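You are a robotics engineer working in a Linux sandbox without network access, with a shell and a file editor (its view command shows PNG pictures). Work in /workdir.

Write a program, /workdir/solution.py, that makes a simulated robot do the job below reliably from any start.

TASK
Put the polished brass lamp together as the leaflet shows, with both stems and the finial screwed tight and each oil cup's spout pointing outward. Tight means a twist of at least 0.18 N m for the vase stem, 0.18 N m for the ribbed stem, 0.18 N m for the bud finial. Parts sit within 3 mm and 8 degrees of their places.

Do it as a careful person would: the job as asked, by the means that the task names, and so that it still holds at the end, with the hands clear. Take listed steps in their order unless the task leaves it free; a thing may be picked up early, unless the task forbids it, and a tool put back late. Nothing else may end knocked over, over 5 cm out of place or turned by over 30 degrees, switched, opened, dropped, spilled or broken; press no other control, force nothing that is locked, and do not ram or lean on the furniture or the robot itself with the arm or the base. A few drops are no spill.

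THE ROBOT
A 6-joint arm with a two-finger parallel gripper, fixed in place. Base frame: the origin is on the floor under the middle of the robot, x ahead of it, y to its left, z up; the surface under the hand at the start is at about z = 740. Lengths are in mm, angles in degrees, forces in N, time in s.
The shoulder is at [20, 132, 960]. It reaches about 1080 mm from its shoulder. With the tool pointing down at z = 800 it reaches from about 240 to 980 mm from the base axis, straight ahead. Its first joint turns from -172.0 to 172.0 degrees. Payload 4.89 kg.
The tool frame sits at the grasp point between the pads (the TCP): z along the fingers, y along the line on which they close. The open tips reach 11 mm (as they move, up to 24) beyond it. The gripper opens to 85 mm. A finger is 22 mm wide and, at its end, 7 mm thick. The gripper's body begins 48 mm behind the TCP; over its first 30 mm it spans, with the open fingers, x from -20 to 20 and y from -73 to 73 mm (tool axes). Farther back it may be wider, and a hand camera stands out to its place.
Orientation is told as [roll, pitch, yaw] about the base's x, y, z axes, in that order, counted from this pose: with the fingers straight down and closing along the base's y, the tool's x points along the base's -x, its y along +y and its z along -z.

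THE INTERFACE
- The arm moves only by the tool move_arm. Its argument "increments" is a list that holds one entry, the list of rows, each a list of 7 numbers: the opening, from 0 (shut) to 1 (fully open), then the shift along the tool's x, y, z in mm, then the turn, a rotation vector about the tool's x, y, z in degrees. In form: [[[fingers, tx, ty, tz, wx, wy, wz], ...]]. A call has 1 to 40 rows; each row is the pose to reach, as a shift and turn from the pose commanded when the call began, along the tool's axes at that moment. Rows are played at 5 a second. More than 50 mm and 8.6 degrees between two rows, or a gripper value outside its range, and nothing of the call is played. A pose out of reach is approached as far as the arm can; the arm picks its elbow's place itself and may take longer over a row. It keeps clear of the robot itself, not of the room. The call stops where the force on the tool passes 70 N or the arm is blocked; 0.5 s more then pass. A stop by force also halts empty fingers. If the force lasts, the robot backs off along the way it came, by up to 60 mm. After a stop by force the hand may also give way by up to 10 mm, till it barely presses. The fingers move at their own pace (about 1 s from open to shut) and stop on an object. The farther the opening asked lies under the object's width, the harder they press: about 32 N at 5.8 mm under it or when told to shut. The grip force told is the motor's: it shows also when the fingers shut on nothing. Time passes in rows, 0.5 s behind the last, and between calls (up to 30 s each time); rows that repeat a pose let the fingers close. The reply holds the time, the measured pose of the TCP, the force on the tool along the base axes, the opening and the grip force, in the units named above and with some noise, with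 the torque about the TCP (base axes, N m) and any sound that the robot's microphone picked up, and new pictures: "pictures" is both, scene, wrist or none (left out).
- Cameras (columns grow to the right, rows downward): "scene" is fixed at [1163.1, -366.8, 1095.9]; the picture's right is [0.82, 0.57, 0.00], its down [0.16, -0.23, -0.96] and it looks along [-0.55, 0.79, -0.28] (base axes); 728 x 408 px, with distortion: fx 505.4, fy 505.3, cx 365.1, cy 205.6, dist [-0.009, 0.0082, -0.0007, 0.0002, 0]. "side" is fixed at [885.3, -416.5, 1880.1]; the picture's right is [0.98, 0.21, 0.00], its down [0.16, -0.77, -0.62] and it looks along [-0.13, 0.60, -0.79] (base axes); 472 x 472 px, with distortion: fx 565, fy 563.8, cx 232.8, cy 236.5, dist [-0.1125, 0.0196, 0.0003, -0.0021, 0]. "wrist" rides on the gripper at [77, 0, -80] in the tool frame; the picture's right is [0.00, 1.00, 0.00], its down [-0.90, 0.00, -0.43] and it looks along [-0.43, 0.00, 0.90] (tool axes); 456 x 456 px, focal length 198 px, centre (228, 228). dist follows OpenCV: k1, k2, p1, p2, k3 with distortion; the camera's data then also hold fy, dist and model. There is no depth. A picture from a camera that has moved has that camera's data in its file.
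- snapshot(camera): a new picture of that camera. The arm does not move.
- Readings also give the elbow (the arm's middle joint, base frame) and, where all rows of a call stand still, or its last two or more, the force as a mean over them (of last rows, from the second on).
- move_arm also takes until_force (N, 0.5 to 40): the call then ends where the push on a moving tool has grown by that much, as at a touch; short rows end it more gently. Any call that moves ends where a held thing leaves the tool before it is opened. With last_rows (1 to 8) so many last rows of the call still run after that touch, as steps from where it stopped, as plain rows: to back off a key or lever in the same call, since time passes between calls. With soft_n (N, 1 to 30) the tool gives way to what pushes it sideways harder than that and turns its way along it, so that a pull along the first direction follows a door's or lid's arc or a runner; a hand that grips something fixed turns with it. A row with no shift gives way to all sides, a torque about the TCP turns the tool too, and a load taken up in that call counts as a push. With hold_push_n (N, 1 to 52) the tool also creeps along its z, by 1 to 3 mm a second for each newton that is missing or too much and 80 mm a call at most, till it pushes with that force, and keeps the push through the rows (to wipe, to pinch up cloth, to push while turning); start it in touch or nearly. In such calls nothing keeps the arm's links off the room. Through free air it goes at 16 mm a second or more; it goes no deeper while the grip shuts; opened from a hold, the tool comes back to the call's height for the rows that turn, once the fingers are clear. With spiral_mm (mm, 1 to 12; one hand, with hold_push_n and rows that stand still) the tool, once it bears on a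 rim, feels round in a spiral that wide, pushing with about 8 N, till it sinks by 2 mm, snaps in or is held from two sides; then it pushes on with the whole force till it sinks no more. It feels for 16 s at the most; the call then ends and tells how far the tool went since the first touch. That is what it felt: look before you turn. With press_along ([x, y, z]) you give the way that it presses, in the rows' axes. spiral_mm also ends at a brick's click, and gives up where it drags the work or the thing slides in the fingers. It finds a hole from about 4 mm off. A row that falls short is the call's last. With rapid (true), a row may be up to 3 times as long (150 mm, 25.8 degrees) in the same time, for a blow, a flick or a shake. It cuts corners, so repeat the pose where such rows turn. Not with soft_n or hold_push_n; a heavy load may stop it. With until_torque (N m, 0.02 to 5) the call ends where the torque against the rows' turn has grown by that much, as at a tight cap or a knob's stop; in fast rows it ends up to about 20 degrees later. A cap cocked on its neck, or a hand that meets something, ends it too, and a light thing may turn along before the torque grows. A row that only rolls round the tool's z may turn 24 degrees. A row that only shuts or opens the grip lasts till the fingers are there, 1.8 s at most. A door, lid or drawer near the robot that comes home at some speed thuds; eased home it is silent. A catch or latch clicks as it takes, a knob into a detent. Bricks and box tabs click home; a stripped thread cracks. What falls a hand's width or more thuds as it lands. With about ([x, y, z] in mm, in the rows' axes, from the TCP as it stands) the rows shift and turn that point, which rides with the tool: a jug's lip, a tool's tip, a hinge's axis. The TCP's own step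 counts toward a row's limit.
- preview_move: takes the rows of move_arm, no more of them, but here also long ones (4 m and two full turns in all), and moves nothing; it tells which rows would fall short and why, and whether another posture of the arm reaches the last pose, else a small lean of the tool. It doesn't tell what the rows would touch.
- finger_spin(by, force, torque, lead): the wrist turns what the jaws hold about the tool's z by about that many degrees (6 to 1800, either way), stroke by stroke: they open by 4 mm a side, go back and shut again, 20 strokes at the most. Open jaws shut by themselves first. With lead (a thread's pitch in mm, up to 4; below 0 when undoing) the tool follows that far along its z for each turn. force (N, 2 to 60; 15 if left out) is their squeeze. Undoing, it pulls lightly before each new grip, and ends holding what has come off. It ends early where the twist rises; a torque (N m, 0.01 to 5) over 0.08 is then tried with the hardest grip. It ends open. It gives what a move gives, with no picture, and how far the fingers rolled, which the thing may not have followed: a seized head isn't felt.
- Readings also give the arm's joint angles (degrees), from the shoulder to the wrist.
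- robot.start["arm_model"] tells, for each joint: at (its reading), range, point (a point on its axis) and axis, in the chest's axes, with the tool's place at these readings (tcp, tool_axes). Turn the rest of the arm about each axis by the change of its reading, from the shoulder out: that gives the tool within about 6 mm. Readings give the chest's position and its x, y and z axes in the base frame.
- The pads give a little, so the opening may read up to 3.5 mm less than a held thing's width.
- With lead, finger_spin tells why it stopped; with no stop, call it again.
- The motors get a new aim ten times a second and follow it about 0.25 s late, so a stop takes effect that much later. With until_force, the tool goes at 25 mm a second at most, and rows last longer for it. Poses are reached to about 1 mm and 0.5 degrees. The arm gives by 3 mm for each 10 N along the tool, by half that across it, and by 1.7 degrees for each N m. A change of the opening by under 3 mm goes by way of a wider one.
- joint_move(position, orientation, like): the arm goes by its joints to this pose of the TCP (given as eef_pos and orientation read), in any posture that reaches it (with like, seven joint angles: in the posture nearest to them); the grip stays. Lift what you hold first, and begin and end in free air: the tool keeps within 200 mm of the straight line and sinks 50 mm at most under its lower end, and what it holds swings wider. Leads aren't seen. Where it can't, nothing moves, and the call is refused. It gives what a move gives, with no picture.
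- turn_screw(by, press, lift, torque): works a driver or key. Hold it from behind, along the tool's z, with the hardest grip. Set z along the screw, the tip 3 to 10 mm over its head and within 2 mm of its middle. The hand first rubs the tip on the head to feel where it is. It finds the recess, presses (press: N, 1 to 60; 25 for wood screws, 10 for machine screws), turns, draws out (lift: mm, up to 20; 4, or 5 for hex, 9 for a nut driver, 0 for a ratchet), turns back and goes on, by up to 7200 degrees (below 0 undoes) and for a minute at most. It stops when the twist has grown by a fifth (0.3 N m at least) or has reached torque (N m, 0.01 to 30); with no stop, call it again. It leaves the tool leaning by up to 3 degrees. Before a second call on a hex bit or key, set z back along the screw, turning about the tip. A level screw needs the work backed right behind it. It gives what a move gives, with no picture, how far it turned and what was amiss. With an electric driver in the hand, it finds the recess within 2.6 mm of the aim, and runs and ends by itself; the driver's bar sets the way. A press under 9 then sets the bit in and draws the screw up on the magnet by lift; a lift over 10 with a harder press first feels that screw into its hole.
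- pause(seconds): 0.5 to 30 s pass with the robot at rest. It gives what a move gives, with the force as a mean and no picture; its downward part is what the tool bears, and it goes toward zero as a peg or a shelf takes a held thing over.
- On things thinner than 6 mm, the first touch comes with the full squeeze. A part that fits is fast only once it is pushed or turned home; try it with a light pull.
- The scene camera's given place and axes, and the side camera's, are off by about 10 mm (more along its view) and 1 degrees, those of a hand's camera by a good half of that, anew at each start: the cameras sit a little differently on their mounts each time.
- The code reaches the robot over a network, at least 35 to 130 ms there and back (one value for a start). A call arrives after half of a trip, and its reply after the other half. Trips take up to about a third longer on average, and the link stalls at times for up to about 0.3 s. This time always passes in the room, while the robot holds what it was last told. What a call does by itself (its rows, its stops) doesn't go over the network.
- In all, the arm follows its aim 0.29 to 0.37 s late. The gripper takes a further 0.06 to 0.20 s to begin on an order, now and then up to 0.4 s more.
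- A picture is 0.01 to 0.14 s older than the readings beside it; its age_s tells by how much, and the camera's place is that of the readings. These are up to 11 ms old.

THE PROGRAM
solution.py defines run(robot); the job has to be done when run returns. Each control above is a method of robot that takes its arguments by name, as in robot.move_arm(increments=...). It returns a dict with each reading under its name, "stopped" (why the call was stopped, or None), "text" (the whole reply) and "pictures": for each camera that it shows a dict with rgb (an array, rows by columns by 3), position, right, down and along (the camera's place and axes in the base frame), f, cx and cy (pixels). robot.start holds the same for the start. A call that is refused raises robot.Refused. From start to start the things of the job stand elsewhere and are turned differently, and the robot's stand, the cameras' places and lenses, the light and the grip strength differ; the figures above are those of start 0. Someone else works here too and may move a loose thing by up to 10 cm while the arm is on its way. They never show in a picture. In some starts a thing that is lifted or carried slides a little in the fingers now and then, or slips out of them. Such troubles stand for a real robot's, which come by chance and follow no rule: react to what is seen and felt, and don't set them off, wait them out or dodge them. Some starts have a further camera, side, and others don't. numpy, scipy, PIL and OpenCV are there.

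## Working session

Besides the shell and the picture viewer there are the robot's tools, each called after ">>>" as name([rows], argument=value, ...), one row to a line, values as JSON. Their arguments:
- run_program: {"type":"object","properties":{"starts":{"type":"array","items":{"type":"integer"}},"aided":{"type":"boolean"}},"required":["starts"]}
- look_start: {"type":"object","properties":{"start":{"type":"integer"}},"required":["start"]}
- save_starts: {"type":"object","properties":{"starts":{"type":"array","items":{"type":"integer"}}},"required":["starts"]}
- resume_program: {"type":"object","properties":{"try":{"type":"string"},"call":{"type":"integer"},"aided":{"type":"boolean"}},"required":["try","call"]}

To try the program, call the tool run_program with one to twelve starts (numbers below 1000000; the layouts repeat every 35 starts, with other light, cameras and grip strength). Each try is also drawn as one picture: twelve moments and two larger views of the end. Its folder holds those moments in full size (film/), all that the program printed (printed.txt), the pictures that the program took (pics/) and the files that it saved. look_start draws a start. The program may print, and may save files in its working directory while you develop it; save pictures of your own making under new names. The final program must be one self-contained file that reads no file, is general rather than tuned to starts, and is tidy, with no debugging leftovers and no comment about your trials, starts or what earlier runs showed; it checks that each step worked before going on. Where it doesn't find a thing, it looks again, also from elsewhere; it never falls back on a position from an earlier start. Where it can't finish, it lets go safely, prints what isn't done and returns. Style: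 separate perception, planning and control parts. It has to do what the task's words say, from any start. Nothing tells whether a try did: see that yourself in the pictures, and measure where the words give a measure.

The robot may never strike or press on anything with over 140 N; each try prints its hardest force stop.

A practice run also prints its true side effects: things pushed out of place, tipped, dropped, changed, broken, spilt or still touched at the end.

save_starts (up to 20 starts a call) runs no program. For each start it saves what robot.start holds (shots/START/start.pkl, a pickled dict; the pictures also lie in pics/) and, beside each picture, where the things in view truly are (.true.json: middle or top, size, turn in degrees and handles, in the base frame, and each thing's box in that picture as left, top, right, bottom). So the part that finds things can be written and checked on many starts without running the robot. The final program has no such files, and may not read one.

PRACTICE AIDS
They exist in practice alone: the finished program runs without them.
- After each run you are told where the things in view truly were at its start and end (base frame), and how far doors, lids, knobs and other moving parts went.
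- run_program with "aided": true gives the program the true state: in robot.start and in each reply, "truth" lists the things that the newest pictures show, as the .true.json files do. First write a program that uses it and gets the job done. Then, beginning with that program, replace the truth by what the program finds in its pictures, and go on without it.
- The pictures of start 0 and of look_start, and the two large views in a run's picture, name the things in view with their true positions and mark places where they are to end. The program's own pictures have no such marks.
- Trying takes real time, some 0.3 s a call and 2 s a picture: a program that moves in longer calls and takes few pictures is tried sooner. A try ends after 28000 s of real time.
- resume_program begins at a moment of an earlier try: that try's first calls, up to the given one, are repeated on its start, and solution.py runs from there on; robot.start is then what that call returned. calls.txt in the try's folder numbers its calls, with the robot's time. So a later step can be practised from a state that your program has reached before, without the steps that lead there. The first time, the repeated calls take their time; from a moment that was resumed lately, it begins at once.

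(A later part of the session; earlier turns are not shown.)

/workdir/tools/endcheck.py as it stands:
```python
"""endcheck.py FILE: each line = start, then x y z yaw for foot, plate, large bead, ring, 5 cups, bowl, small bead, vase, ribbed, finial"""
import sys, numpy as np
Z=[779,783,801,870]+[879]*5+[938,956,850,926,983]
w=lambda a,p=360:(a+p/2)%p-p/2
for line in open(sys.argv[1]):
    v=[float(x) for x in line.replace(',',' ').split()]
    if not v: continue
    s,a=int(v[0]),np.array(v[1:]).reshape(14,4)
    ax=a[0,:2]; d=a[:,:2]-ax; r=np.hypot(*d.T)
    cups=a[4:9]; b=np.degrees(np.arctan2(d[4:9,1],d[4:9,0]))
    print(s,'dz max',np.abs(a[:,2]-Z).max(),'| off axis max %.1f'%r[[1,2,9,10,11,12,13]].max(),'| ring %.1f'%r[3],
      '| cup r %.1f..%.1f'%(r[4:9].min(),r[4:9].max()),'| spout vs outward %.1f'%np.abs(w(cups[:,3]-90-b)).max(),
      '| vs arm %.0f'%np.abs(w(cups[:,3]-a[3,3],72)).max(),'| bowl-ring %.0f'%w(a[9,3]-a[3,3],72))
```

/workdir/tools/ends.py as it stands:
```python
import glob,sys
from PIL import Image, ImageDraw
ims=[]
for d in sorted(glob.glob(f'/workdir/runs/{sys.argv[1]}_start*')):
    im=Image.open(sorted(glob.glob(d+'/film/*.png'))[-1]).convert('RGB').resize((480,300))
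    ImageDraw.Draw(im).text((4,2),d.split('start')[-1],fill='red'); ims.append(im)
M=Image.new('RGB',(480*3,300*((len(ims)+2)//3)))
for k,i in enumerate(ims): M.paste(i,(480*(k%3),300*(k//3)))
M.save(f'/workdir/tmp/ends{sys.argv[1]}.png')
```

View /workdir/tmp/ends054.png

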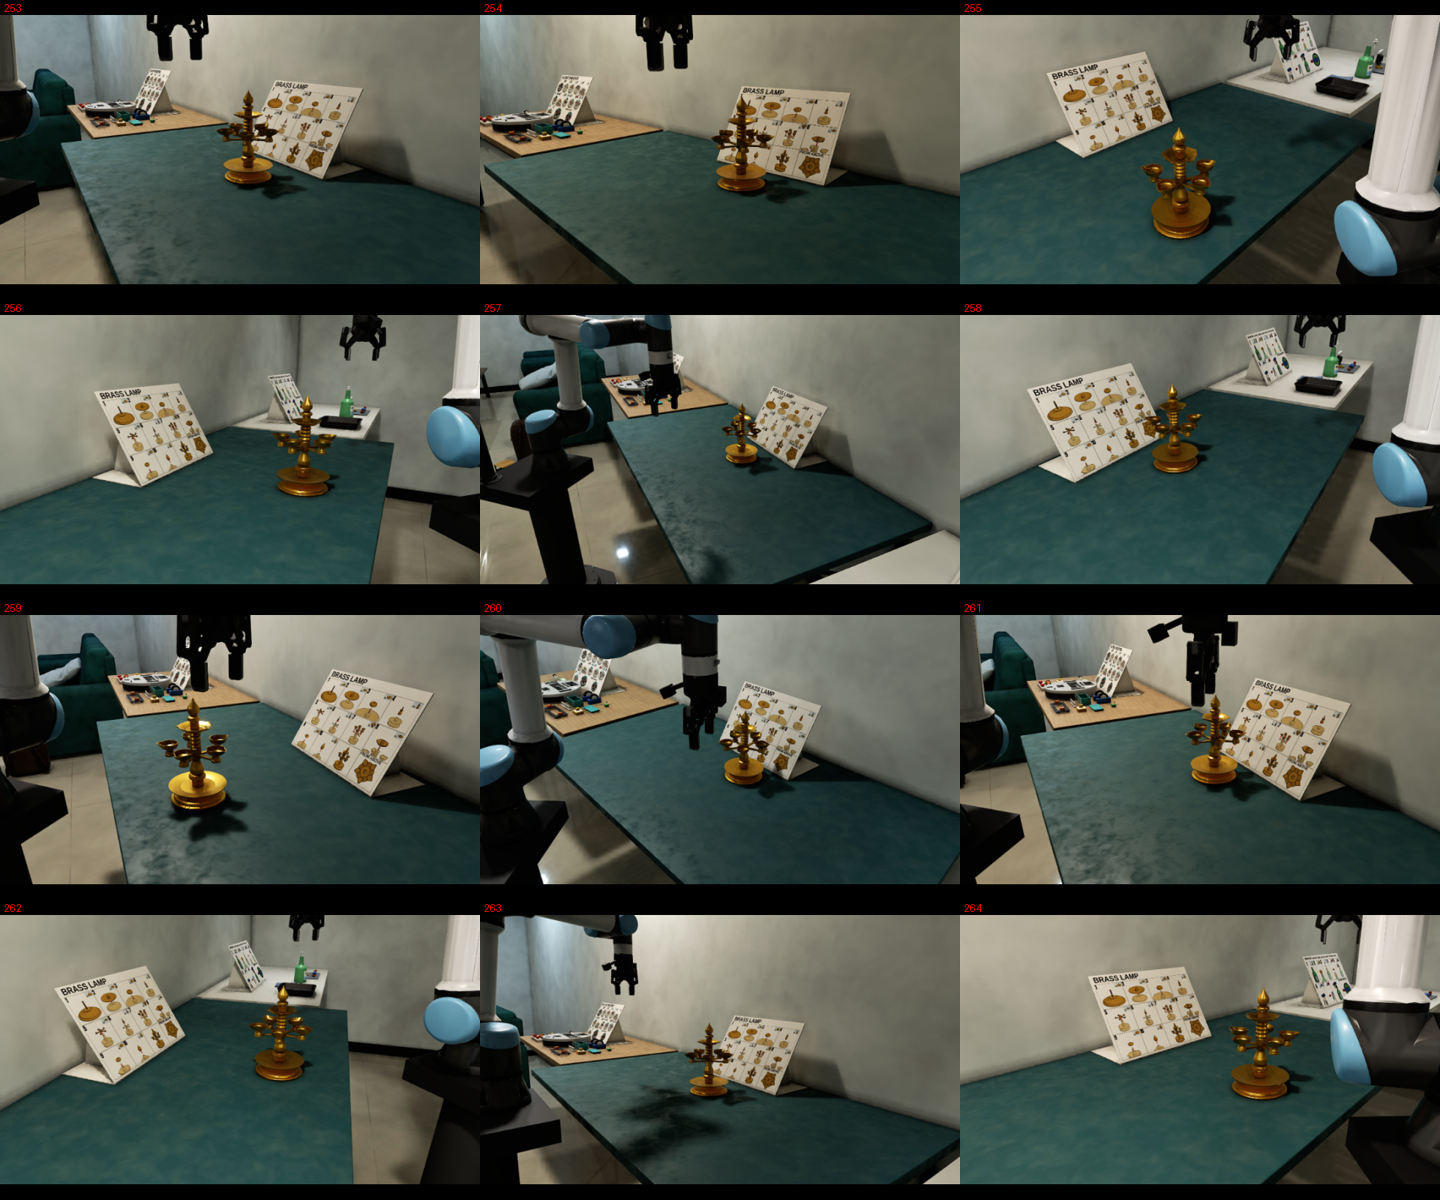

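>>> run_program(starts=[265,266,267,268,269,270,271,272,273,274,275])

```text
start 265: the program ran to its end; ended at 1366 s after 497 calls; force stops 1, the hardest at 70 N; side effects: none; picture: runs/055_start265/film.png
truly, at the start (base frame, mm): lamp foot middle [551.0, -19.0, 779.0], turned -6.0 degrees; drip plate middle [687.0, 231.0, 751.0], turned 80.0 degrees; large bead middle [708.0, 98.0, 747.0], turned -1.0 degrees; five-armed ring middle [1044.0, 341.0, 751.0], turned 164.0 degrees; oil cup middle [634.0, -366.0, 754.0], turned -134.0 degrees; oil cup middle [973.0, -343.0, 754.0], turned 11.0 degrees; oil cup middle [563.0, -212.0, 754.0], turned -32.0 degrees; oil cup middle [843.0, -181.0, 754.0], turned 83.0 degrees; oil cup middle [759.0, -265.0, 754.0], turned -17.0 degrees; lipped bowl middle [844.0, 5.0, 752.0], turned 53.0 degrees; small bead middle [706.0, 32.0, 746.0], turned -56.0 degrees; vase stem middle [716.0, 359.0, 781.0], turned -113.0 degrees; ribbed stem middle [830.0, 129.0, 785.0], turned 115.0 degrees; bud finial middle [637.0, -199.0, 761.0], turned 0.0 degrees
truly, at the end (base frame, mm): lamp foot middle [551.0, -19.0, 779.0], turned -6.0 degrees; drip plate middle [550.0, -18.0, 783.0], turned 51.0 degrees; large bead middle [550.0, -18.0, 801.0], turned -11.0 degrees; five-armed ring middle [556.0, -18.0, 870.0], turned 107.0 degrees; oil cup middle [483.0, 3.0, 879.0], turned -108.0 degrees; oil cup middle [551.0, 51.0, 879.0], turned 179.0 degrees; oil cup middle [508.0, -76.0, 879.0], turned -37.0 degrees; oil cup middle [618.0, 2.0, 879.0], turned 107.0 degrees; oil cup middle [591.0, -77.0, 879.0], turned 35.0 degrees; lipped bowl middle [550.0, -19.0, 938.0], turned 40.0 degrees; small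 bead middle [550.0, -19.0, 956.0], turned -65.0 degrees; vase stem middle [551.0, -19.0, 850.0], turned 177.0 degrees; ribbed stem middle [551.0, -19.0, 926.0], turned 67.0 degrees; bud finial middle [551.0, -19.0, 983.0], turned -25.0 degrees
The vase stem is screwed down to 0.50 N m.
Looking again: something has been moved near the ribbed stem
The ribbed stem is screwed down to 0.50 N m.
Looking again: the part has slipped in the fingers, or out of them
Looking again: stopped in row 5: the force on the tool passed its limit at 70 N (the readings are from after the stop); the commanded pose is now the measured one
The bud finial is screwed down to 0.50 N m.
The lamp is together.

start 266: the program ran to its end; ended at 1596 s after 534 calls; force stops 0; side effects: none; picture: runs/055_start266/film.png
truly, at the start (base frame, mm): lamp foot middle [589.0, 593.0, 779.0], turned 129.0 degrees; drip plate middle [192.0, 523.0, 751.0], turned -45.0 degrees; large bead middle [200.0, 721.0, 747.0], turned 92.0 degrees; five-armed ring middle [444.0, 751.0, 751.0], turned -53.0 degrees; oil cup middle [786.0, 394.0, 754.0], turned 156.0 degrees; oil cup middle [481.0, 485.0, 754.0], turned -22.0 degrees; oil cup middle [653.0, 452.0, 754.0], turned -139.0 degrees; oil cup middle [379.0, 496.0, 754.0], turned 36.0 degrees; oil cup middle [508.0, 373.0, 754.0], turned 43.0 degrees; lipped bowl middle [727.0, 272.0, 752.0], turned -166.0 degrees; small bead middle [894.0, 211.0, 746.0], turned 29.0 degrees; vase stem middle [367.0, 888.0, 781.0], turned 10.0 degrees; ribbed stem middle [274.0, 836.0, 785.0], turned -102.0 degrees; bud finial middle [679.0, 128.0, 761.0], turned -29.0 degrees
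truly, at the end (base frame, mm): lamp foot middle [589.0, 593.0, 779.0], turned 128.0 degrees; drip plate middle [589.0, 593.0, 783.0], turned -69.0 degrees; large bead middle [588.0, 593.0, 801.0], turned 52.0 degrees; five-armed ring middle [583.0, 590.0, 870.0], turned -61.0 degrees; oil cup middle [618.0, 657.0, 879.0], turned 154.0 degrees; oil cup middle [537.0, 642.0, 879.0], turned -133.0 degrees; oil cup middle [527.0, 560.0, 879.0], turned -61.0 degrees; oil cup middle [601.0, 523.0, 879.0], turned 11.0 degrees; oil cup middle [658.0, 584.0, 879.0], turned 82.0 degrees; lipped bowl middle [589.0, 592.0, 938.0], turned 156.0 degrees; small bead middle [588.0, 592.0, 956.0], turned 54.0 degrees; vase stem middle [589.0, 593.0, 850.0], turned -27.0 degrees; ribbed stem middle [589.0, 593.0, 926.0], turned -157.0 degrees; bud finial middle [589.0, 593.0, 983.0], turned -22.0 degrees
Looking again: the large bead is not under the hand
The vase stem is screwed down to 0.42 N m.
The ribbed stem is screwed down to 0.43 N m.
Looking again: the oil cup did not come to its seat
Looking again: the lipped bowl did not come to its seat
Looking again: the bud finial did not come tight
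The bud finial is screwed down to 0.35 N m.
The lamp is together.

start 267: the program ran to its end; ended at 1382 s after 474 calls; force stops 0; side effects: none; picture: runs/055_start267/film.png
truly, at the start (base frame, mm): lamp foot middle [663.0, 588.0, 779.0], turned -70.0 degrees; drip plate middle [372.0, 574.0, 751.0], turned 126.0 degrees; large bead middle [149.0, 488.0, 747.0], turned -96.0 degrees; five-armed ring middle [437.0, 783.0, 751.0], turned -36.0 degrees; oil cup middle [445.0, 461.0, 754.0], turned -62.0 degrees; oil cup middle [748.0, 144.0, 754.0], turned 111.0 degrees; oil cup middle [782.0, 391.0, 754.0], turned -77.0 degrees; oil cup middle [482.0, 315.0, 754.0], turned -21.0 degrees; oil cup middle [580.0, 152.0, 754.0], turned 165.0 degrees; lipped bowl middle [656.0, 322.0, 752.0], turned 7.0 degrees; small bead middle [935.0, 485.0, 746.0], turned 153.0 degrees; vase stem middle [177.0, 754.0, 781.0], turned 102.0 degrees; ribbed stem middle [488.0, 897.0, 785.0], turned -42.0 degrees; bud finial middle [592.0, 397.0, 761.0], turned 39.0 degrees
truly, at the end (base frame, mm): lamp foot middle [657.0, 580.0, 779.0], turned -71.0 degrees; drip plate middle [657.0, 581.0, 783.0], turned 111.0 degrees; large bead middle [657.0, 581.0, 801.0], turned -127.0 degrees; five-armed ring middle [651.0, 577.0, 870.0], turned -58.0 degrees; oil cup middle [601.0, 626.0, 879.0], turned -129.0 degrees; oil cup middle [726.0, 577.0, 879.0], turned 87.0 degrees; oil cup middle [596.0, 544.0, 879.0], turned -57.0 degrees; oil cup middle [674.0, 513.0, 879.0], turned 14.0 degrees; oil cup middle [682.0, 647.0, 879.0], turned 158.0 degrees; lipped bowl middle [656.0, 580.0, 938.0], turned 18.0 degrees; small bead middle [657.0, 581.0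, 956.0], turned 171.0 degrees; vase stem middle [657.0, 580.0, 850.0], turned 41.0 degrees; ribbed stem middle [657.0, 580.0, 926.0], turned -135.0 degrees; bud finial middle [657.0, 580.0, 983.0], turned 12.0 degrees
The vase stem is screwed down to 0.50 N m.
The ribbed stem is screwed down to 0.50 N m.
Looking again: the bud finial did not come to its seat
The bud finial is screwed down to 0.34 N m.
The lamp is together.

start 268: the program ran to its end; ended at 1097 s after 329 calls; force stops 0; side effects: none; picture: runs/055_start268/film.png
truly, at the start (base frame, mm): lamp foot middle [709.0, 137.0, 779.0], turned -92.0 degrees; drip plate middle [478.0, 130.0, 751.0], turned 134.0 degrees; large bead middle [490.0, 303.0, 747.0], turned 62.0 degrees; five-armed ring middle [743.0, 346.0, 751.0], turned -55.0 degrees; oil cup middle [459.0, -117.0, 754.0], turned 136.0 degrees; oil cup middle [544.0, -283.0, 754.0], turned -153.0 degrees; oil cup middle [859.0, -330.0, 754.0], turned 25.0 degrees; oil cup middle [658.0, 19.0, 754.0], turned -6.0 degrees; oil cup middle [912.0, -138.0, 754.0], turned 131.0 degrees; lipped bowl middle [754.0, -19.0, 752.0], turned -100.0 degrees; small bead middle [586.0, -147.0, 746.0], turned 4.0 degrees; vase stem middle [574.0, 581.0, 781.0], turned -53.0 degrees; ribbed stem middle [775.0, 501.0, 785.0], turned -138.0 degrees; bud finial middle [609.0, -62.0, 761.0], turned -161.0 degrees
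truly, at the end (base frame, mm): lamp foot middle [710.0, 137.0, 779.0], turned -93.0 degrees; drip plate middle [710.0, 136.0, 783.0], turned 133.0 degrees; large bead middle [711.0, 136.0, 801.0], turned 34.0 degrees; five-armed ring middle [704.0, 137.0, 870.0], turned -88.0 degrees; oil cup middle [766.0, 180.0, 879.0], turned 128.0 degrees; oil cup middle [686.0, 203.0, 879.0], turned -160.0 degrees; oil cup middle [769.0, 97.0, 879.0], turned 56.0 degrees; oil cup middle [640.0, 134.0, 879.0], turned -88.0 degrees; oil cup middle [691.0, 69.0, 879.0], turned -18.0 degrees; lipped bowl middle [711.0, 136.0, 938.0], turned -85.0 degrees; small bead middle [710.0, 136.0, 956.0], turned 35.0 degrees; vase stem middle [710.0, 137.0, 850.0], turned -118.0 degrees; ribbed stem middle [710.0, 137.0, 926.0], turned 169.0 degrees; bud finial middle [710.0, 137.0, 983.0], turned -176.0 degrees
The vase stem is screwed down to 0.50 N m.
The ribbed stem is screwed down to 0.50 N m.
The bud finial is screwed down to 0.50 N m.
The lamp is together.

start 269: the program ran to its end; ended at 1110 s after 354 calls; force stops 0; side effects: none; picture: runs/055_start269/film.png
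truly, at the start (base frame, mm): lamp foot middle [563.0, 469.0, 779.0], turned 20.0 degrees; drip plate middle [267.0, 540.0, 751.0], turned -42.0 degrees; large bead middle [156.0, 679.0, 747.0], turned -6.0 degrees; five-armed ring middle [455.0, 642.0, 751.0], turned -56.0 degrees; oil cup middle [680.0, 127.0, 754.0], turned 28.0 degrees; oil cup middle [522.0, 266.0, 754.0], turned 149.0 degrees; oil cup middle [475.0, 123.0, 754.0], turned -64.0 degrees; oil cup middle [336.0, 407.0, 754.0], turned -50.0 degrees; oil cup middle [624.0, 70.0, 754.0], turned 147.0 degrees; lipped bowl middle [833.0, 232.0, 752.0], turned 35.0 degrees; small bead middle [574.0, 207.0, 746.0], turned -60.0 degrees; vase stem middle [123.0, 606.0, 781.0], turned 158.0 degrees; ribbed stem middle [352.0, 750.0, 785.0], turned 98.0 degrees; bud finial middle [893.0, 423.0, 761.0], turned 91.0 degrees
truly, at the end (base frame, mm): lamp foot middle [563.0, 469.0, 779.0], turned 20.0 degrees; drip plate middle [563.0, 468.0, 783.0], turned -62.0 degrees; large bead middle [563.0, 470.0, 801.0], turned -46.0 degrees; five-armed ring middle [557.0, 465.0, 870.0], turned -61.0 degrees; oil cup middle [633.0, 460.0, 879.0], turned 83.0 degrees; oil cup middle [511.0, 517.0, 879.0], turned -133.0 degrees; oil cup middle [502.0, 434.0, 879.0], turned -61.0 degrees; oil cup middle [577.0, 399.0, 879.0], turned 11.0 degrees; oil cup middle [593.0, 532.0, 879.0], turned 155.0 degrees; lipped bowl middle [562.0, 469.0, 938.0], turned 87.0 degrees; small bead middle [563.0, 469.0, 956.0], turned -42.0 degrees; vase stem middle [563.0, 469.0, 850.0], turned 94.0 degrees; ribbed stem middle [563.0, 469.0, 926.0], turned 47.0 degrees; bud finial middle [563.0, 469.0, 983.0], turned 73.0 degrees
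The vase stem is screwed down to 0.50 N m.
The ribbed stem is screwed down to 0.50 N m.
The bud finial is screwed down to 0.47 N m.
The lamp is together.

start 270: the program ran to its end; ended at 1341 s after 468 calls; force stops 0; side effects: none; picture: runs/055_start270/film.png
truly, at the start (base frame, mm): lamp foot middle [501.0, 488.0, 779.0], turned 42.0 degrees; drip plate middle [332.0, 632.0, 751.0], turned -44.0 degrees; large bead middle [433.0, 933.0, 747.0], turned 20.0 degrees; five-armed ring middle [538.0, 727.0, 751.0], turned -52.0 degrees; oil cup middle [731.0, 428.0, 754.0], turned -75.0 degrees; oil cup middle [590.0, 341.0, 754.0], turned 96.0 degrees; oil cup middle [618.0, 548.0, 754.0], turned -32.0 degrees; oil cup middle [711.0, 597.0, 754.0], turned 129.0 degrees; oil cup middle [981.0, 334.0, 754.0], turned 165.0 degrees; lipped bowl middle [897.0, 413.0, 752.0], turned -31.0 degrees; small bead middle [779.0, 237.0, 746.0], turned 65.0 degrees; vase stem middle [219.0, 748.0, 781.0], turned 48.0 degrees; ribbed stem middle [364.0, 459.0, 785.0], turned -14.0 degrees; bud finial middle [848.0, 233.0, 761.0], turned 146.0 degrees
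truly, at the end (base frame, mm): lamp foot middle [501.0, 488.0, 779.0], turned 42.0 degrees; drip plate middle [501.0, 489.0, 783.0], turned -64.0 degrees; large bead middle [501.0, 489.0, 801.0], turned 0.0 degrees; five-armed ring middle [496.0, 485.0, 870.0], turned -64.0 degrees; oil cup middle [511.0, 418.0, 879.0], turned 8.0 degrees; oil cup middle [571.0, 476.0, 879.0], turned 81.0 degrees; oil cup middle [438.0, 457.0, 879.0], turned -65.0 degrees; oil cup middle [534.0, 550.0, 879.0], turned 151.0 degrees; oil cup middle [452.0, 538.0, 879.0], turned -136.0 degrees; lipped bowl middle [501.0, 489.0, 938.0], turned 11.0 degrees; small bead middle [501.0, 488.0, 956.0], turned 94.0 degrees; vase stem middle [501.0, 488.0, 850.0], turned -5.0 degrees; ribbed stem middle [501.0, 488.0, 926.0], turned -55.0 degrees; bud finial middle [501.0, 488.0, 983.0], turned 112.0 degrees
The vase stem is screwed down to 0.50 N m.
The ribbed stem is screwed down to 0.50 N m.
Looking again: the bud finial did not come to its seat
The bud finial is screwed down to 0.50 N m.
The lamp is together.

start 271: the program ran to its end; ended at 1293 s after 424 calls; force stops 0; side effects: none; picture: runs/055_start271/film.png
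truly, at the start (base frame, mm): lamp foot middle [651.0, 481.0, 779.0], turned 45.0 degrees; drip plate middle [308.0, 510.0, 751.0], turned 5.0 degrees; large bead middle [371.0, 888.0, 747.0], turned 20.0 degrees; five-armed ring middle [485.0, 667.0, 751.0], turned 131.0 degrees; oil cup middle [473.0, 380.0, 754.0], turned 61.0 degrees; oil cup middle [615.0, 232.0, 754.0], turned 121.0 degrees; oil cup middle [544.0, 157.0, 754.0], turned 179.0 degrees; oil cup middle [819.0, 287.0, 754.0], turned 36.0 degrees; oil cup middle [533.0, 291.0, 754.0], turned 117.0 degrees; lipped bowl middle [943.0, 240.0, 752.0], turned 176.0 degrees; small bead middle [689.0, 363.0, 746.0], turned 77.0 degrees; vase stem middle [308.0, 832.0, 781.0], turned 157.0 degrees; ribbed stem middle [216.0, 615.0, 785.0], turned -53.0 degrees; bud finial middle [773.0, 401.0, 761.0], turned -98.0 degrees
truly, at the end (base frame, mm): lamp foot middle [652.0, 481.0, 779.0], turned 44.0 degrees; drip plate middle [652.0, 481.0, 783.0], turned -15.0 degrees; large bead middle [652.0, 481.0, 801.0], turned -13.0 degrees; five-armed ring middle [658.0, 480.0, 870.0], turned 82.0 degrees; oil cup middle [665.0, 412.0, 879.0], turned 10.0 degrees; oil cup middle [683.0, 544.0, 879.0], turned 154.0 degrees; oil cup middle [602.0, 530.0, 879.0], turned -134.0 degrees; oil cup middle [722.0, 471.0, 879.0], turned 82.0 degrees; oil cup middle [590.0, 448.0, 879.0], turned -63.0 degrees; lipped bowl middle [651.0, 480.0, 938.0], turned -130.0 degrees; small bead middle [651.0, 480.0, 956.0], turned 84.0 degrees; vase stem middle [652.0, 481.0, 850.0], turned 97.0 degrees; ribbed stem middle [652.0, 481.0, 926.0], turned -102.0 degrees; bud finial middle [652.0, 481.0, 983.0], turned -116.0 degrees
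The vase stem is screwed down to 0.50 N m.
The ribbed stem is screwed down to 0.50 N m.
The bud finial is screwed down to 0.45 N m.
The lamp is together.

start 272: the program ran to its end; ended at 1106 s after 383 calls; force stops 0; side effects: none; picture: runs/055_start272/film.png
truly, at the start (base frame, mm): lamp foot middle [605.0, 500.0, 779.0], turned 43.0 degrees; drip plate middle [331.0, 454.0, 751.0], turned 132.0 degrees; large bead middle [229.0, 838.0, 747.0], turned 127.0 degrees; five-armed ring middle [490.0, 680.0, 751.0], turned 82.0 degrees; oil cup middle [681.0, 403.0, 754.0], turned -40.0 degrees; oil cup middle [470.0, 275.0, 754.0], turned 49.0 degrees; oil cup middle [847.0, 183.0, 754.0], turned -30.0 degrees; oil cup middle [470.0, 397.0, 754.0], turned -86.0 degrees; oil cup middle [602.0, 171.0, 754.0], turned -171.0 degrees; lipped bowl middle [807.0, 372.0, 752.0], turned -92.0 degrees; small bead middle [932.0, 156.0, 746.0], turned -125.0 degrees; vase stem middle [428.0, 889.0, 781.0], turned 91.0 degrees; ribbed stem middle [694.0, 637.0, 785.0], turned 94.0 degrees; bud finial middle [888.0, 452.0, 761.0], turned -140.0 degrees
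truly, at the end (base frame, mm): lamp foot middle [605.0, 499.0, 779.0], turned 43.0 degrees; drip plate middle [605.0, 499.0, 783.0], turned 122.0 degrees; large bead middle [605.0, 499.0, 801.0], turned 86.0 degrees; five-armed ring middle [611.0, 499.0, 870.0], turned 86.0 degrees; oil cup middle [545.0, 462.0, 879.0], turned -58.0 degrees; oil cup middle [675.0, 494.0, 879.0], turned 86.0 degrees; oil cup middle [622.0, 431.0, 879.0], turned 14.0 degrees; oil cup middle [550.0, 545.0, 879.0], turned -130.0 degrees; oil cup middle [631.0, 565.0, 879.0], turned 157.0 degrees; lipped bowl middle [605.0, 500.0, 938.0], turned -52.0 degrees; small bead middle [604.0, 499.0, 956.0], turned -95.0 degrees; vase stem middle [605.0, 499.0, 850.0], turned 44.0 degrees; ribbed stem middle [605.0, 499.0, 926.0], turned 71.0 degrees; bud finial middle [605.0, 499.0, 983.0], turned -154.0 degrees
The vase stem is screwed down to 0.50 N m.
The ribbed stem is screwed down to 0.50 N m.
The bud finial is screwed down to 0.47 N m.
The lamp is together.

start 273: the program ran to its end; ended at 1438 s after 509 calls; force stops 0; side effects: none; picture: runs/055_start273/film.png
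truly, at the start (base frame, mm): lamp foot middle [236.0, 399.0, 779.0], turned 56.0 degrees; drip plate middle [449.0, 301.0, 751.0], turned -41.0 degrees; large bead middle [323.0, 503.0, 747.0], turned -173.0 degrees; five-armed ring middle [88.0, 659.0, 751.0], turned 66.0 degrees; oil cup middle [583.0, 209.0, 754.0], turned -35.0 degrees; oil cup middle [688.0, 64.0, 754.0], turned -103.0 degrees; oil cup middle [872.0, 154.0, 754.0], turned -122.0 degrees; oil cup middle [564.0, 477.0, 754.0], turned -45.0 degrees; oil cup middle [920.0, 290.0, 754.0], turned -176.0 degrees; lipped bowl middle [750.0, 283.0, 752.0], turned -54.0 degrees; small bead middle [750.0, 139.0, 746.0], turned -137.0 degrees; vase stem middle [350.0, 639.0, 781.0], turned -98.0 degrees; ribbed stem middle [489.0, 458.0, 785.0], turned -53.0 degrees; bud finial middle [691.0, 224.0, 761.0], turned -167.0 degrees
truly, at the end (base frame, mm): lamp foot middle [238.0, 403.0, 779.0], turned 55.0 degrees; drip plate middle [238.0, 404.0, 783.0], turned -22.0 degrees; large bead middle [238.0, 403.0, 801.0], turned -173.0 degrees; five-armed ring middle [241.0, 397.0, 870.0], turned 27.0 degrees; oil cup middle [269.0, 340.0, 879.0], turned 27.0 degrees; oil cup middle [307.0, 414.0, 879.0], turned 99.0 degrees; oil cup middle [175.0, 435.0, 879.0], turned -121.0 degrees; oil cup middle [187.0, 353.0, 879.0], turned -45.0 degrees; oil cup middle [249.0, 473.0, 879.0], turned 170.0 degrees; lipped bowl middle [238.0, 404.0, 938.0], turned -44.0 degrees; small bead middle [238.0, 404.0, 956.0], turned -91.0 degrees; vase stem middle [238.0, 403.0, 850.0], turned -127.0 degrees; ribbed stem middle [238.0, 403.0, 926.0], turned -72.0 degrees; bud finial middle [238.0, 403.0, 983.0], turned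 -155.0 degrees
The vase stem is screwed down to 0.42 N m.
The ribbed stem is screwed down to 0.50 N m.
Looking again: something has been moved near the oil cup
Looking again: the part has slipped in the fingers, or out of them
Looking again: the part has slipped in the fingers, or out of them
The bud finial is screwed down to 0.35 N m.
The lamp is together.

start 274: the program ran to its end; ended at 1248 s after 390 calls; force stops 0; side effects: none; picture: runs/055_start274/film.png
truly, at the start (base frame, mm): lamp foot middle [687.0, 491.0, 779.0], turned 110.0 degrees; drip plate middle [248.0, 510.0, 751.0], turned -25.0 degrees; large bead middle [565.0, 397.0, 747.0], turned 3.0 degrees; five-armed ring middle [513.0, 646.0, 751.0], turned 97.0 degrees; oil cup middle [599.0, 218.0, 754.0], turned -77.0 degrees; oil cup middle [657.0, 158.0, 754.0], turned -176.0 degrees; oil cup middle [939.0, 24.0, 754.0], turned -53.0 degrees; oil cup middle [684.0, 283.0, 754.0], turned -144.0 degrees; oil cup middle [1041.0, 118.0, 754.0], turned -44.0 degrees; lipped bowl middle [818.0, 352.0, 752.0], turned -81.0 degrees; small bead middle [953.0, 273.0, 746.0], turned -4.0 degrees; vase stem middle [325.0, 698.0, 781.0], turned 95.0 degrees; ribbed stem middle [440.0, 787.0, 785.0], turned 44.0 degrees; bud finial middle [1011.0, 443.0, 761.0], turned 124.0 degrees
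truly, at the end (base frame, mm): lamp foot middle [687.0, 490.0, 779.0], turned 110.0 degrees; drip plate middle [687.0, 491.0, 783.0], turned -53.0 degrees; large bead middle [688.0, 491.0, 801.0], turned 2.0 degrees; five-armed ring middle [693.0, 489.0, 870.0], turned 80.0 degrees; oil cup middle [624.0, 458.0, 879.0], turned -64.0 degrees; oil cup middle [719.0, 552.0, 879.0], turned 152.0 degrees; oil cup middle [697.0, 420.0, 879.0], turned 8.0 degrees; oil cup middle [637.0, 540.0, 879.0], turned -136.0 degrees; oil cup middle [756.0, 478.0, 879.0], turned 80.0 degrees; lipped bowl middle [687.0, 490.0, 938.0], turned -62.0 degrees; small bead middle [686.0, 490.0, 956.0], turned 11.0 degrees; vase stem middle [687.0, 490.0, 850.0], turned 43.0 degrees; ribbed stem middle [687.0, 490.0, 926.0], turned -8.0 degrees; bud finial middle [687.0, 490.0, 983.0], turned 100.0 degrees
Looking again: the bud finial is not under the hand
The vase stem is screwed down to 0.50 N m.
The ribbed stem is screwed down to 0.50 N m.
The bud finial is screwed down to 0.44 N m.
The lamp is together.

start 275: the program ran to its end; ended at 1432 s after 504 calls; force stops 0; side effects: none; picture: runs/055_start275/film.png
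truly, at the start (base frame, mm): lamp foot middle [717.0, 574.0, 779.0], turned 27.0 degrees; drip plate middle [307.0, 485.0, 751.0], turned -118.0 degrees; large bead middle [337.0, 692.0, 747.0], turned -131.0 degrees; five-armed ring middle [529.0, 663.0, 751.0], turned -47.0 degrees; oil cup middle [591.0, 335.0, 754.0], turned 134.0 degrees; oil cup middle [486.0, 524.0, 754.0], turned 78.0 degrees; oil cup middle [821.0, 276.0, 754.0], turned -95.0 degrees; oil cup middle [889.0, 143.0, 754.0], turned -102.0 degrees; oil cup middle [660.0, 207.0, 754.0], turned -128.0 degrees; lipped bowl middle [801.0, 433.0, 752.0], turned -51.0 degrees; small bead middle [945.0, 404.0, 746.0], turned -15.0 degrees; vase stem middle [400.0, 612.0, 781.0], turned -130.0 degrees; ribbed stem middle [428.0, 760.0, 785.0], turned 165.0 degrees; bud finial middle [863.0, 543.0, 761.0], turned -127.0 degrees
truly, at the end (base frame, mm): lamp foot middle [687.0, 547.0, 779.0], turned 24.0 degrees; drip plate middle [688.0, 547.0, 783.0], turned -141.0 degrees; large bead middle [688.0, 546.0, 801.0], turned -160.0 degrees; five-armed ring middle [682.0, 544.0, 870.0], turned -61.0 degrees; oil cup middle [702.0, 479.0, 879.0], turned 12.0 degrees; oil cup middle [758.0, 539.0, 879.0], turned 84.0 degrees; oil cup middle [636.0, 596.0, 879.0], turned -133.0 degrees; oil cup middle [626.0, 513.0, 879.0], turned -60.0 degrees; oil cup middle [717.0, 611.0, 879.0], turned 156.0 degrees; lipped bowl middle [687.0, 547.0, 938.0], turned -56.0 degrees; small bead middle [687.0, 546.0, 956.0], turned 3.0 degrees; vase stem middle [687.0, 547.0, 850.0], turned -171.0 degrees; ribbed stem middle [687.0, 547.0, 926.0], turned 119.0 degrees; bud finial middle [687.0, 547.0, 983.0], turned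 -87.0 degrees
The vase stem is screwed down to 0.50 N m.
The ribbed stem is screwed down to 0.50 N m.
Looking again: the oil cup is not under the hand
Looking again: the part has slipped in the fingers, or out of them
Looking again: the part has slipped in the fingers, or out of them
The bud finial is screwed down to 0.50 N m.
The lamp is together.
```

```bash
cd /workdir && cmp solution.py tmp/solution_052.py && echo same; ls runs | tail -12; cat > tmp/end055.txt <<'EOF'
265 551 -19 779 -6 550 -18 783 51 550 -18 801 -11 556 -18 870 107 483 3 879 -108 551 51 879 179 508 -76 879 -37 618 2 879 107 591 -77 879 35 550 -19 938 40 550 -19 956 -65 551 -19 850 177 551 -19 926 67 551 -19 983 -25
266 589 593 779 128 589 593 783 -69 588 593 801 52 583 590 870 -61 618 657 879 154 537 642 879 -133 527 560 879 -61 601 523 879 11 658 584 879 82 589 592 938 156 588 592 956 54 589 593 850 -27 589 593 926 -157 589 593 983 -22
267 657 580 779 -71 657 581 783 111 657 581 801 -127 651 577 870 -58 601 626 879 -129 726 577 879 87 596 544 879 -57 674 513 879 14 682 647 879 158 656 580 938 18 657 581 956 171 657 580 850 41 657 580 926 -135 657 580 983 12
268 710 137 779 -93 710 136 783 133 711 136 801 34 704 137 870 -88 766 180 879 128 686 203 879 -160 769 97 879 56 640 134 879 -88 691 69 879 -18 711 136 938 -85 710 136 956 35 710 137 850 -118 710 137 926 169 710 137 983 -176
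269 563 469 779 20 563 468 783 -62 563 470 801 -46 557 465 870 -61 633 460 879 83 511 517 879 -133 502 434 879 -61 577 399 879 11 593 532 879 155 562 469 938 87 563 469 956 -42 563 469 850 94 563 469 926 47 563 469 983 73
270 501 488 779 42 501 489 783 -64 501 489 801 0 496 485 870 -64 511 418 879 8 571 476 879 81 438 457 879 -65 534 550 879 151 452 538 879 -136 501 489 938 11 501 488 956 94 501 488 850 -5 501 488 926 -55 501 488 983 112
271 652 481 779 44 652 481 783 -15 652 481 801 -13 658 480 870 82 665 412 879 10 683 544 879 154 602 530 879 -134 722 471 879 82 590 448 879 -63 651 480 938 -130 651 480 956 84 652 481 850 97 652 481 926 -102 652 481 983 -116
272 605 499 779 43 605 499 783 122 605 499 801 86 611 499 870 86 545 462 879 -58 675 494 879 86 622 431 879 14 550 545 879 -130 631 565 879 157 605 500 938 -52 604 499 956 -95 605 499 850 44 605 499 926 71 605 499 983 -154
273 238 403 779 55 238 404 783 -22 238 403 801 -173 241 397 870 27 269 340 879 27 307 414 879 99 175 435 879 -121 187 353 879 -45 249 473 879 170 238 404 938 -44 238 404 956 -91 238 403 850 -127 238 403 926 -72 238 403 983 -155
274 687 490 779 110 687 491 783 -53 688 491 801 2 693 489 870 80 624 458 879 -64 719 552 879 152 697 420 879 8 637 540 879 -136 756 478 879 80 687 490 938 -62 686 490 956 11 687 490 850 43 687 490 926 -8 687 490 983 100
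275 687 547 779 24 688 547 783 -141 688 546 801 -160 682 544 870 -61 702 479 879 12 758 539 879 84 636 596 879 -133 626 513 879 -60 717 611 879 156 687 547 938 -56 687 546 956 3 687 547 850 -171 687 547 926 119 687 547 983 -87
EOF
python tools/endcheck.py tmp/end055.txt; python tools/ends.py 055
```

```text
same
054_start264
055_start265
055_start266
055_start267
055_start268
055_start269
055_start270
055_start271
055_start272
055_start273
055_start274
055_start275
265 dz max 0.0 | off axis max 1.4 | ring 5.1 | cup r 70.0..71.5 | spout vs outward 1.0 | vs arm 1 | bowl-ring 5
266 dz max 0.0 | off axis max 1.4 | ring 6.7 | cup r 69.6..71.4 | spout vs outward 1.6 | vs arm 1 | bowl-ring 1
267 dz max 0.0 | off axis max 1.0 | ring 6.7 | cup r 69.1..72.5 | spout vs outward 2.5 | vs arm 1 | bowl-ring 4
268 dz max 0.0 | off axis max 1.4 | ring 6.0 | cup r 70.1..71.3 | spout vs outward 2.4 | vs arm 2 | bowl-ring 3
269 dz max 0.0 | off axis max 1.0 | ring 7.2 | cup r 69.8..71.4 | spout vs outward 0.8 | vs arm 0 | bowl-ring 4
270 dz max 0.0 | off axis max 1.0 | ring 5.8 | cup r 70.0..71.0 | spout vs outward 1.2 | vs arm 1 | bowl-ring 3
271 dz max 0.0 | off axis max 1.4 | ring 6.1 | cup r 70.0..70.7 | spout vs outward 1.0 | vs arm 1 | bowl-ring 4
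272 dz max 0.0 | off axis max 1.0 | ring 6.0 | cup r 70.1..71.7 | spout vs outward 1.5 | vs arm 1 | bowl-ring 6
273 dz max 0.0 | off axis max 1.0 | ring 6.7 | cup r 69.9..71.4 | spout vs outward 4.1 | vs arm 4 | bowl-ring 1
274 dz max 0.0 | off axis max 1.4 | ring 6.1 | cup r 69.8..70.7 | spout vs outward 1.0 | vs arm 0 | bowl-ring 2
275 dz max 0.0 | off axis max 1.4 | ring 5.8 | cup r 69.6..71.4 | spout vs outward 1.1 | vs arm 1 | bowl-ring 5
```

```bash
cd /workdir && ls runs/055_start265 runs/055_start265/pics | head -30; head -5 runs/055_start265/calls.txt | cut -c1-300; grep -n "force on the tool" runs/055_start265/calls.txt | cut -c1-400; ls src tools; wc -l src/*
```

```text
runs/055_start265:
calls.txt
film
film.png
pics
printed.txt
solution.py

runs/055_start265/pics:
000_scene.json
000_scene.png
000_side.json
000_side.png
000_wrist.json
000_wrist.png
001_wrist.json
001_wrist.png
003_wrist.json
003_wrist.png
006_wrist.json
006_wrist.png
008_wrist.json
008_wrist.png
010_wrist.json
010_wrist.png
014_wrist.json
014_wrist.png
016_wrist.json
016_wrist.png
018_wrist.json
1 0.1 s snapshot
2 4.5 s move_arm
3 4.5 s snapshot
4 6.9 s move_arm
5 7.0 s snapshot
src:
00_head.py
10_perception.py
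20_planning.py
30_control.py
40_job.py

tools:
ed.py
endcheck.py
ends.py
log.sh
mont.py
  311 src/00_head.py
  398 src/10_perception.py
  624 src/20_planning.py
  123 src/30_control.py
  613 src/40_job.py
 2069 total
```

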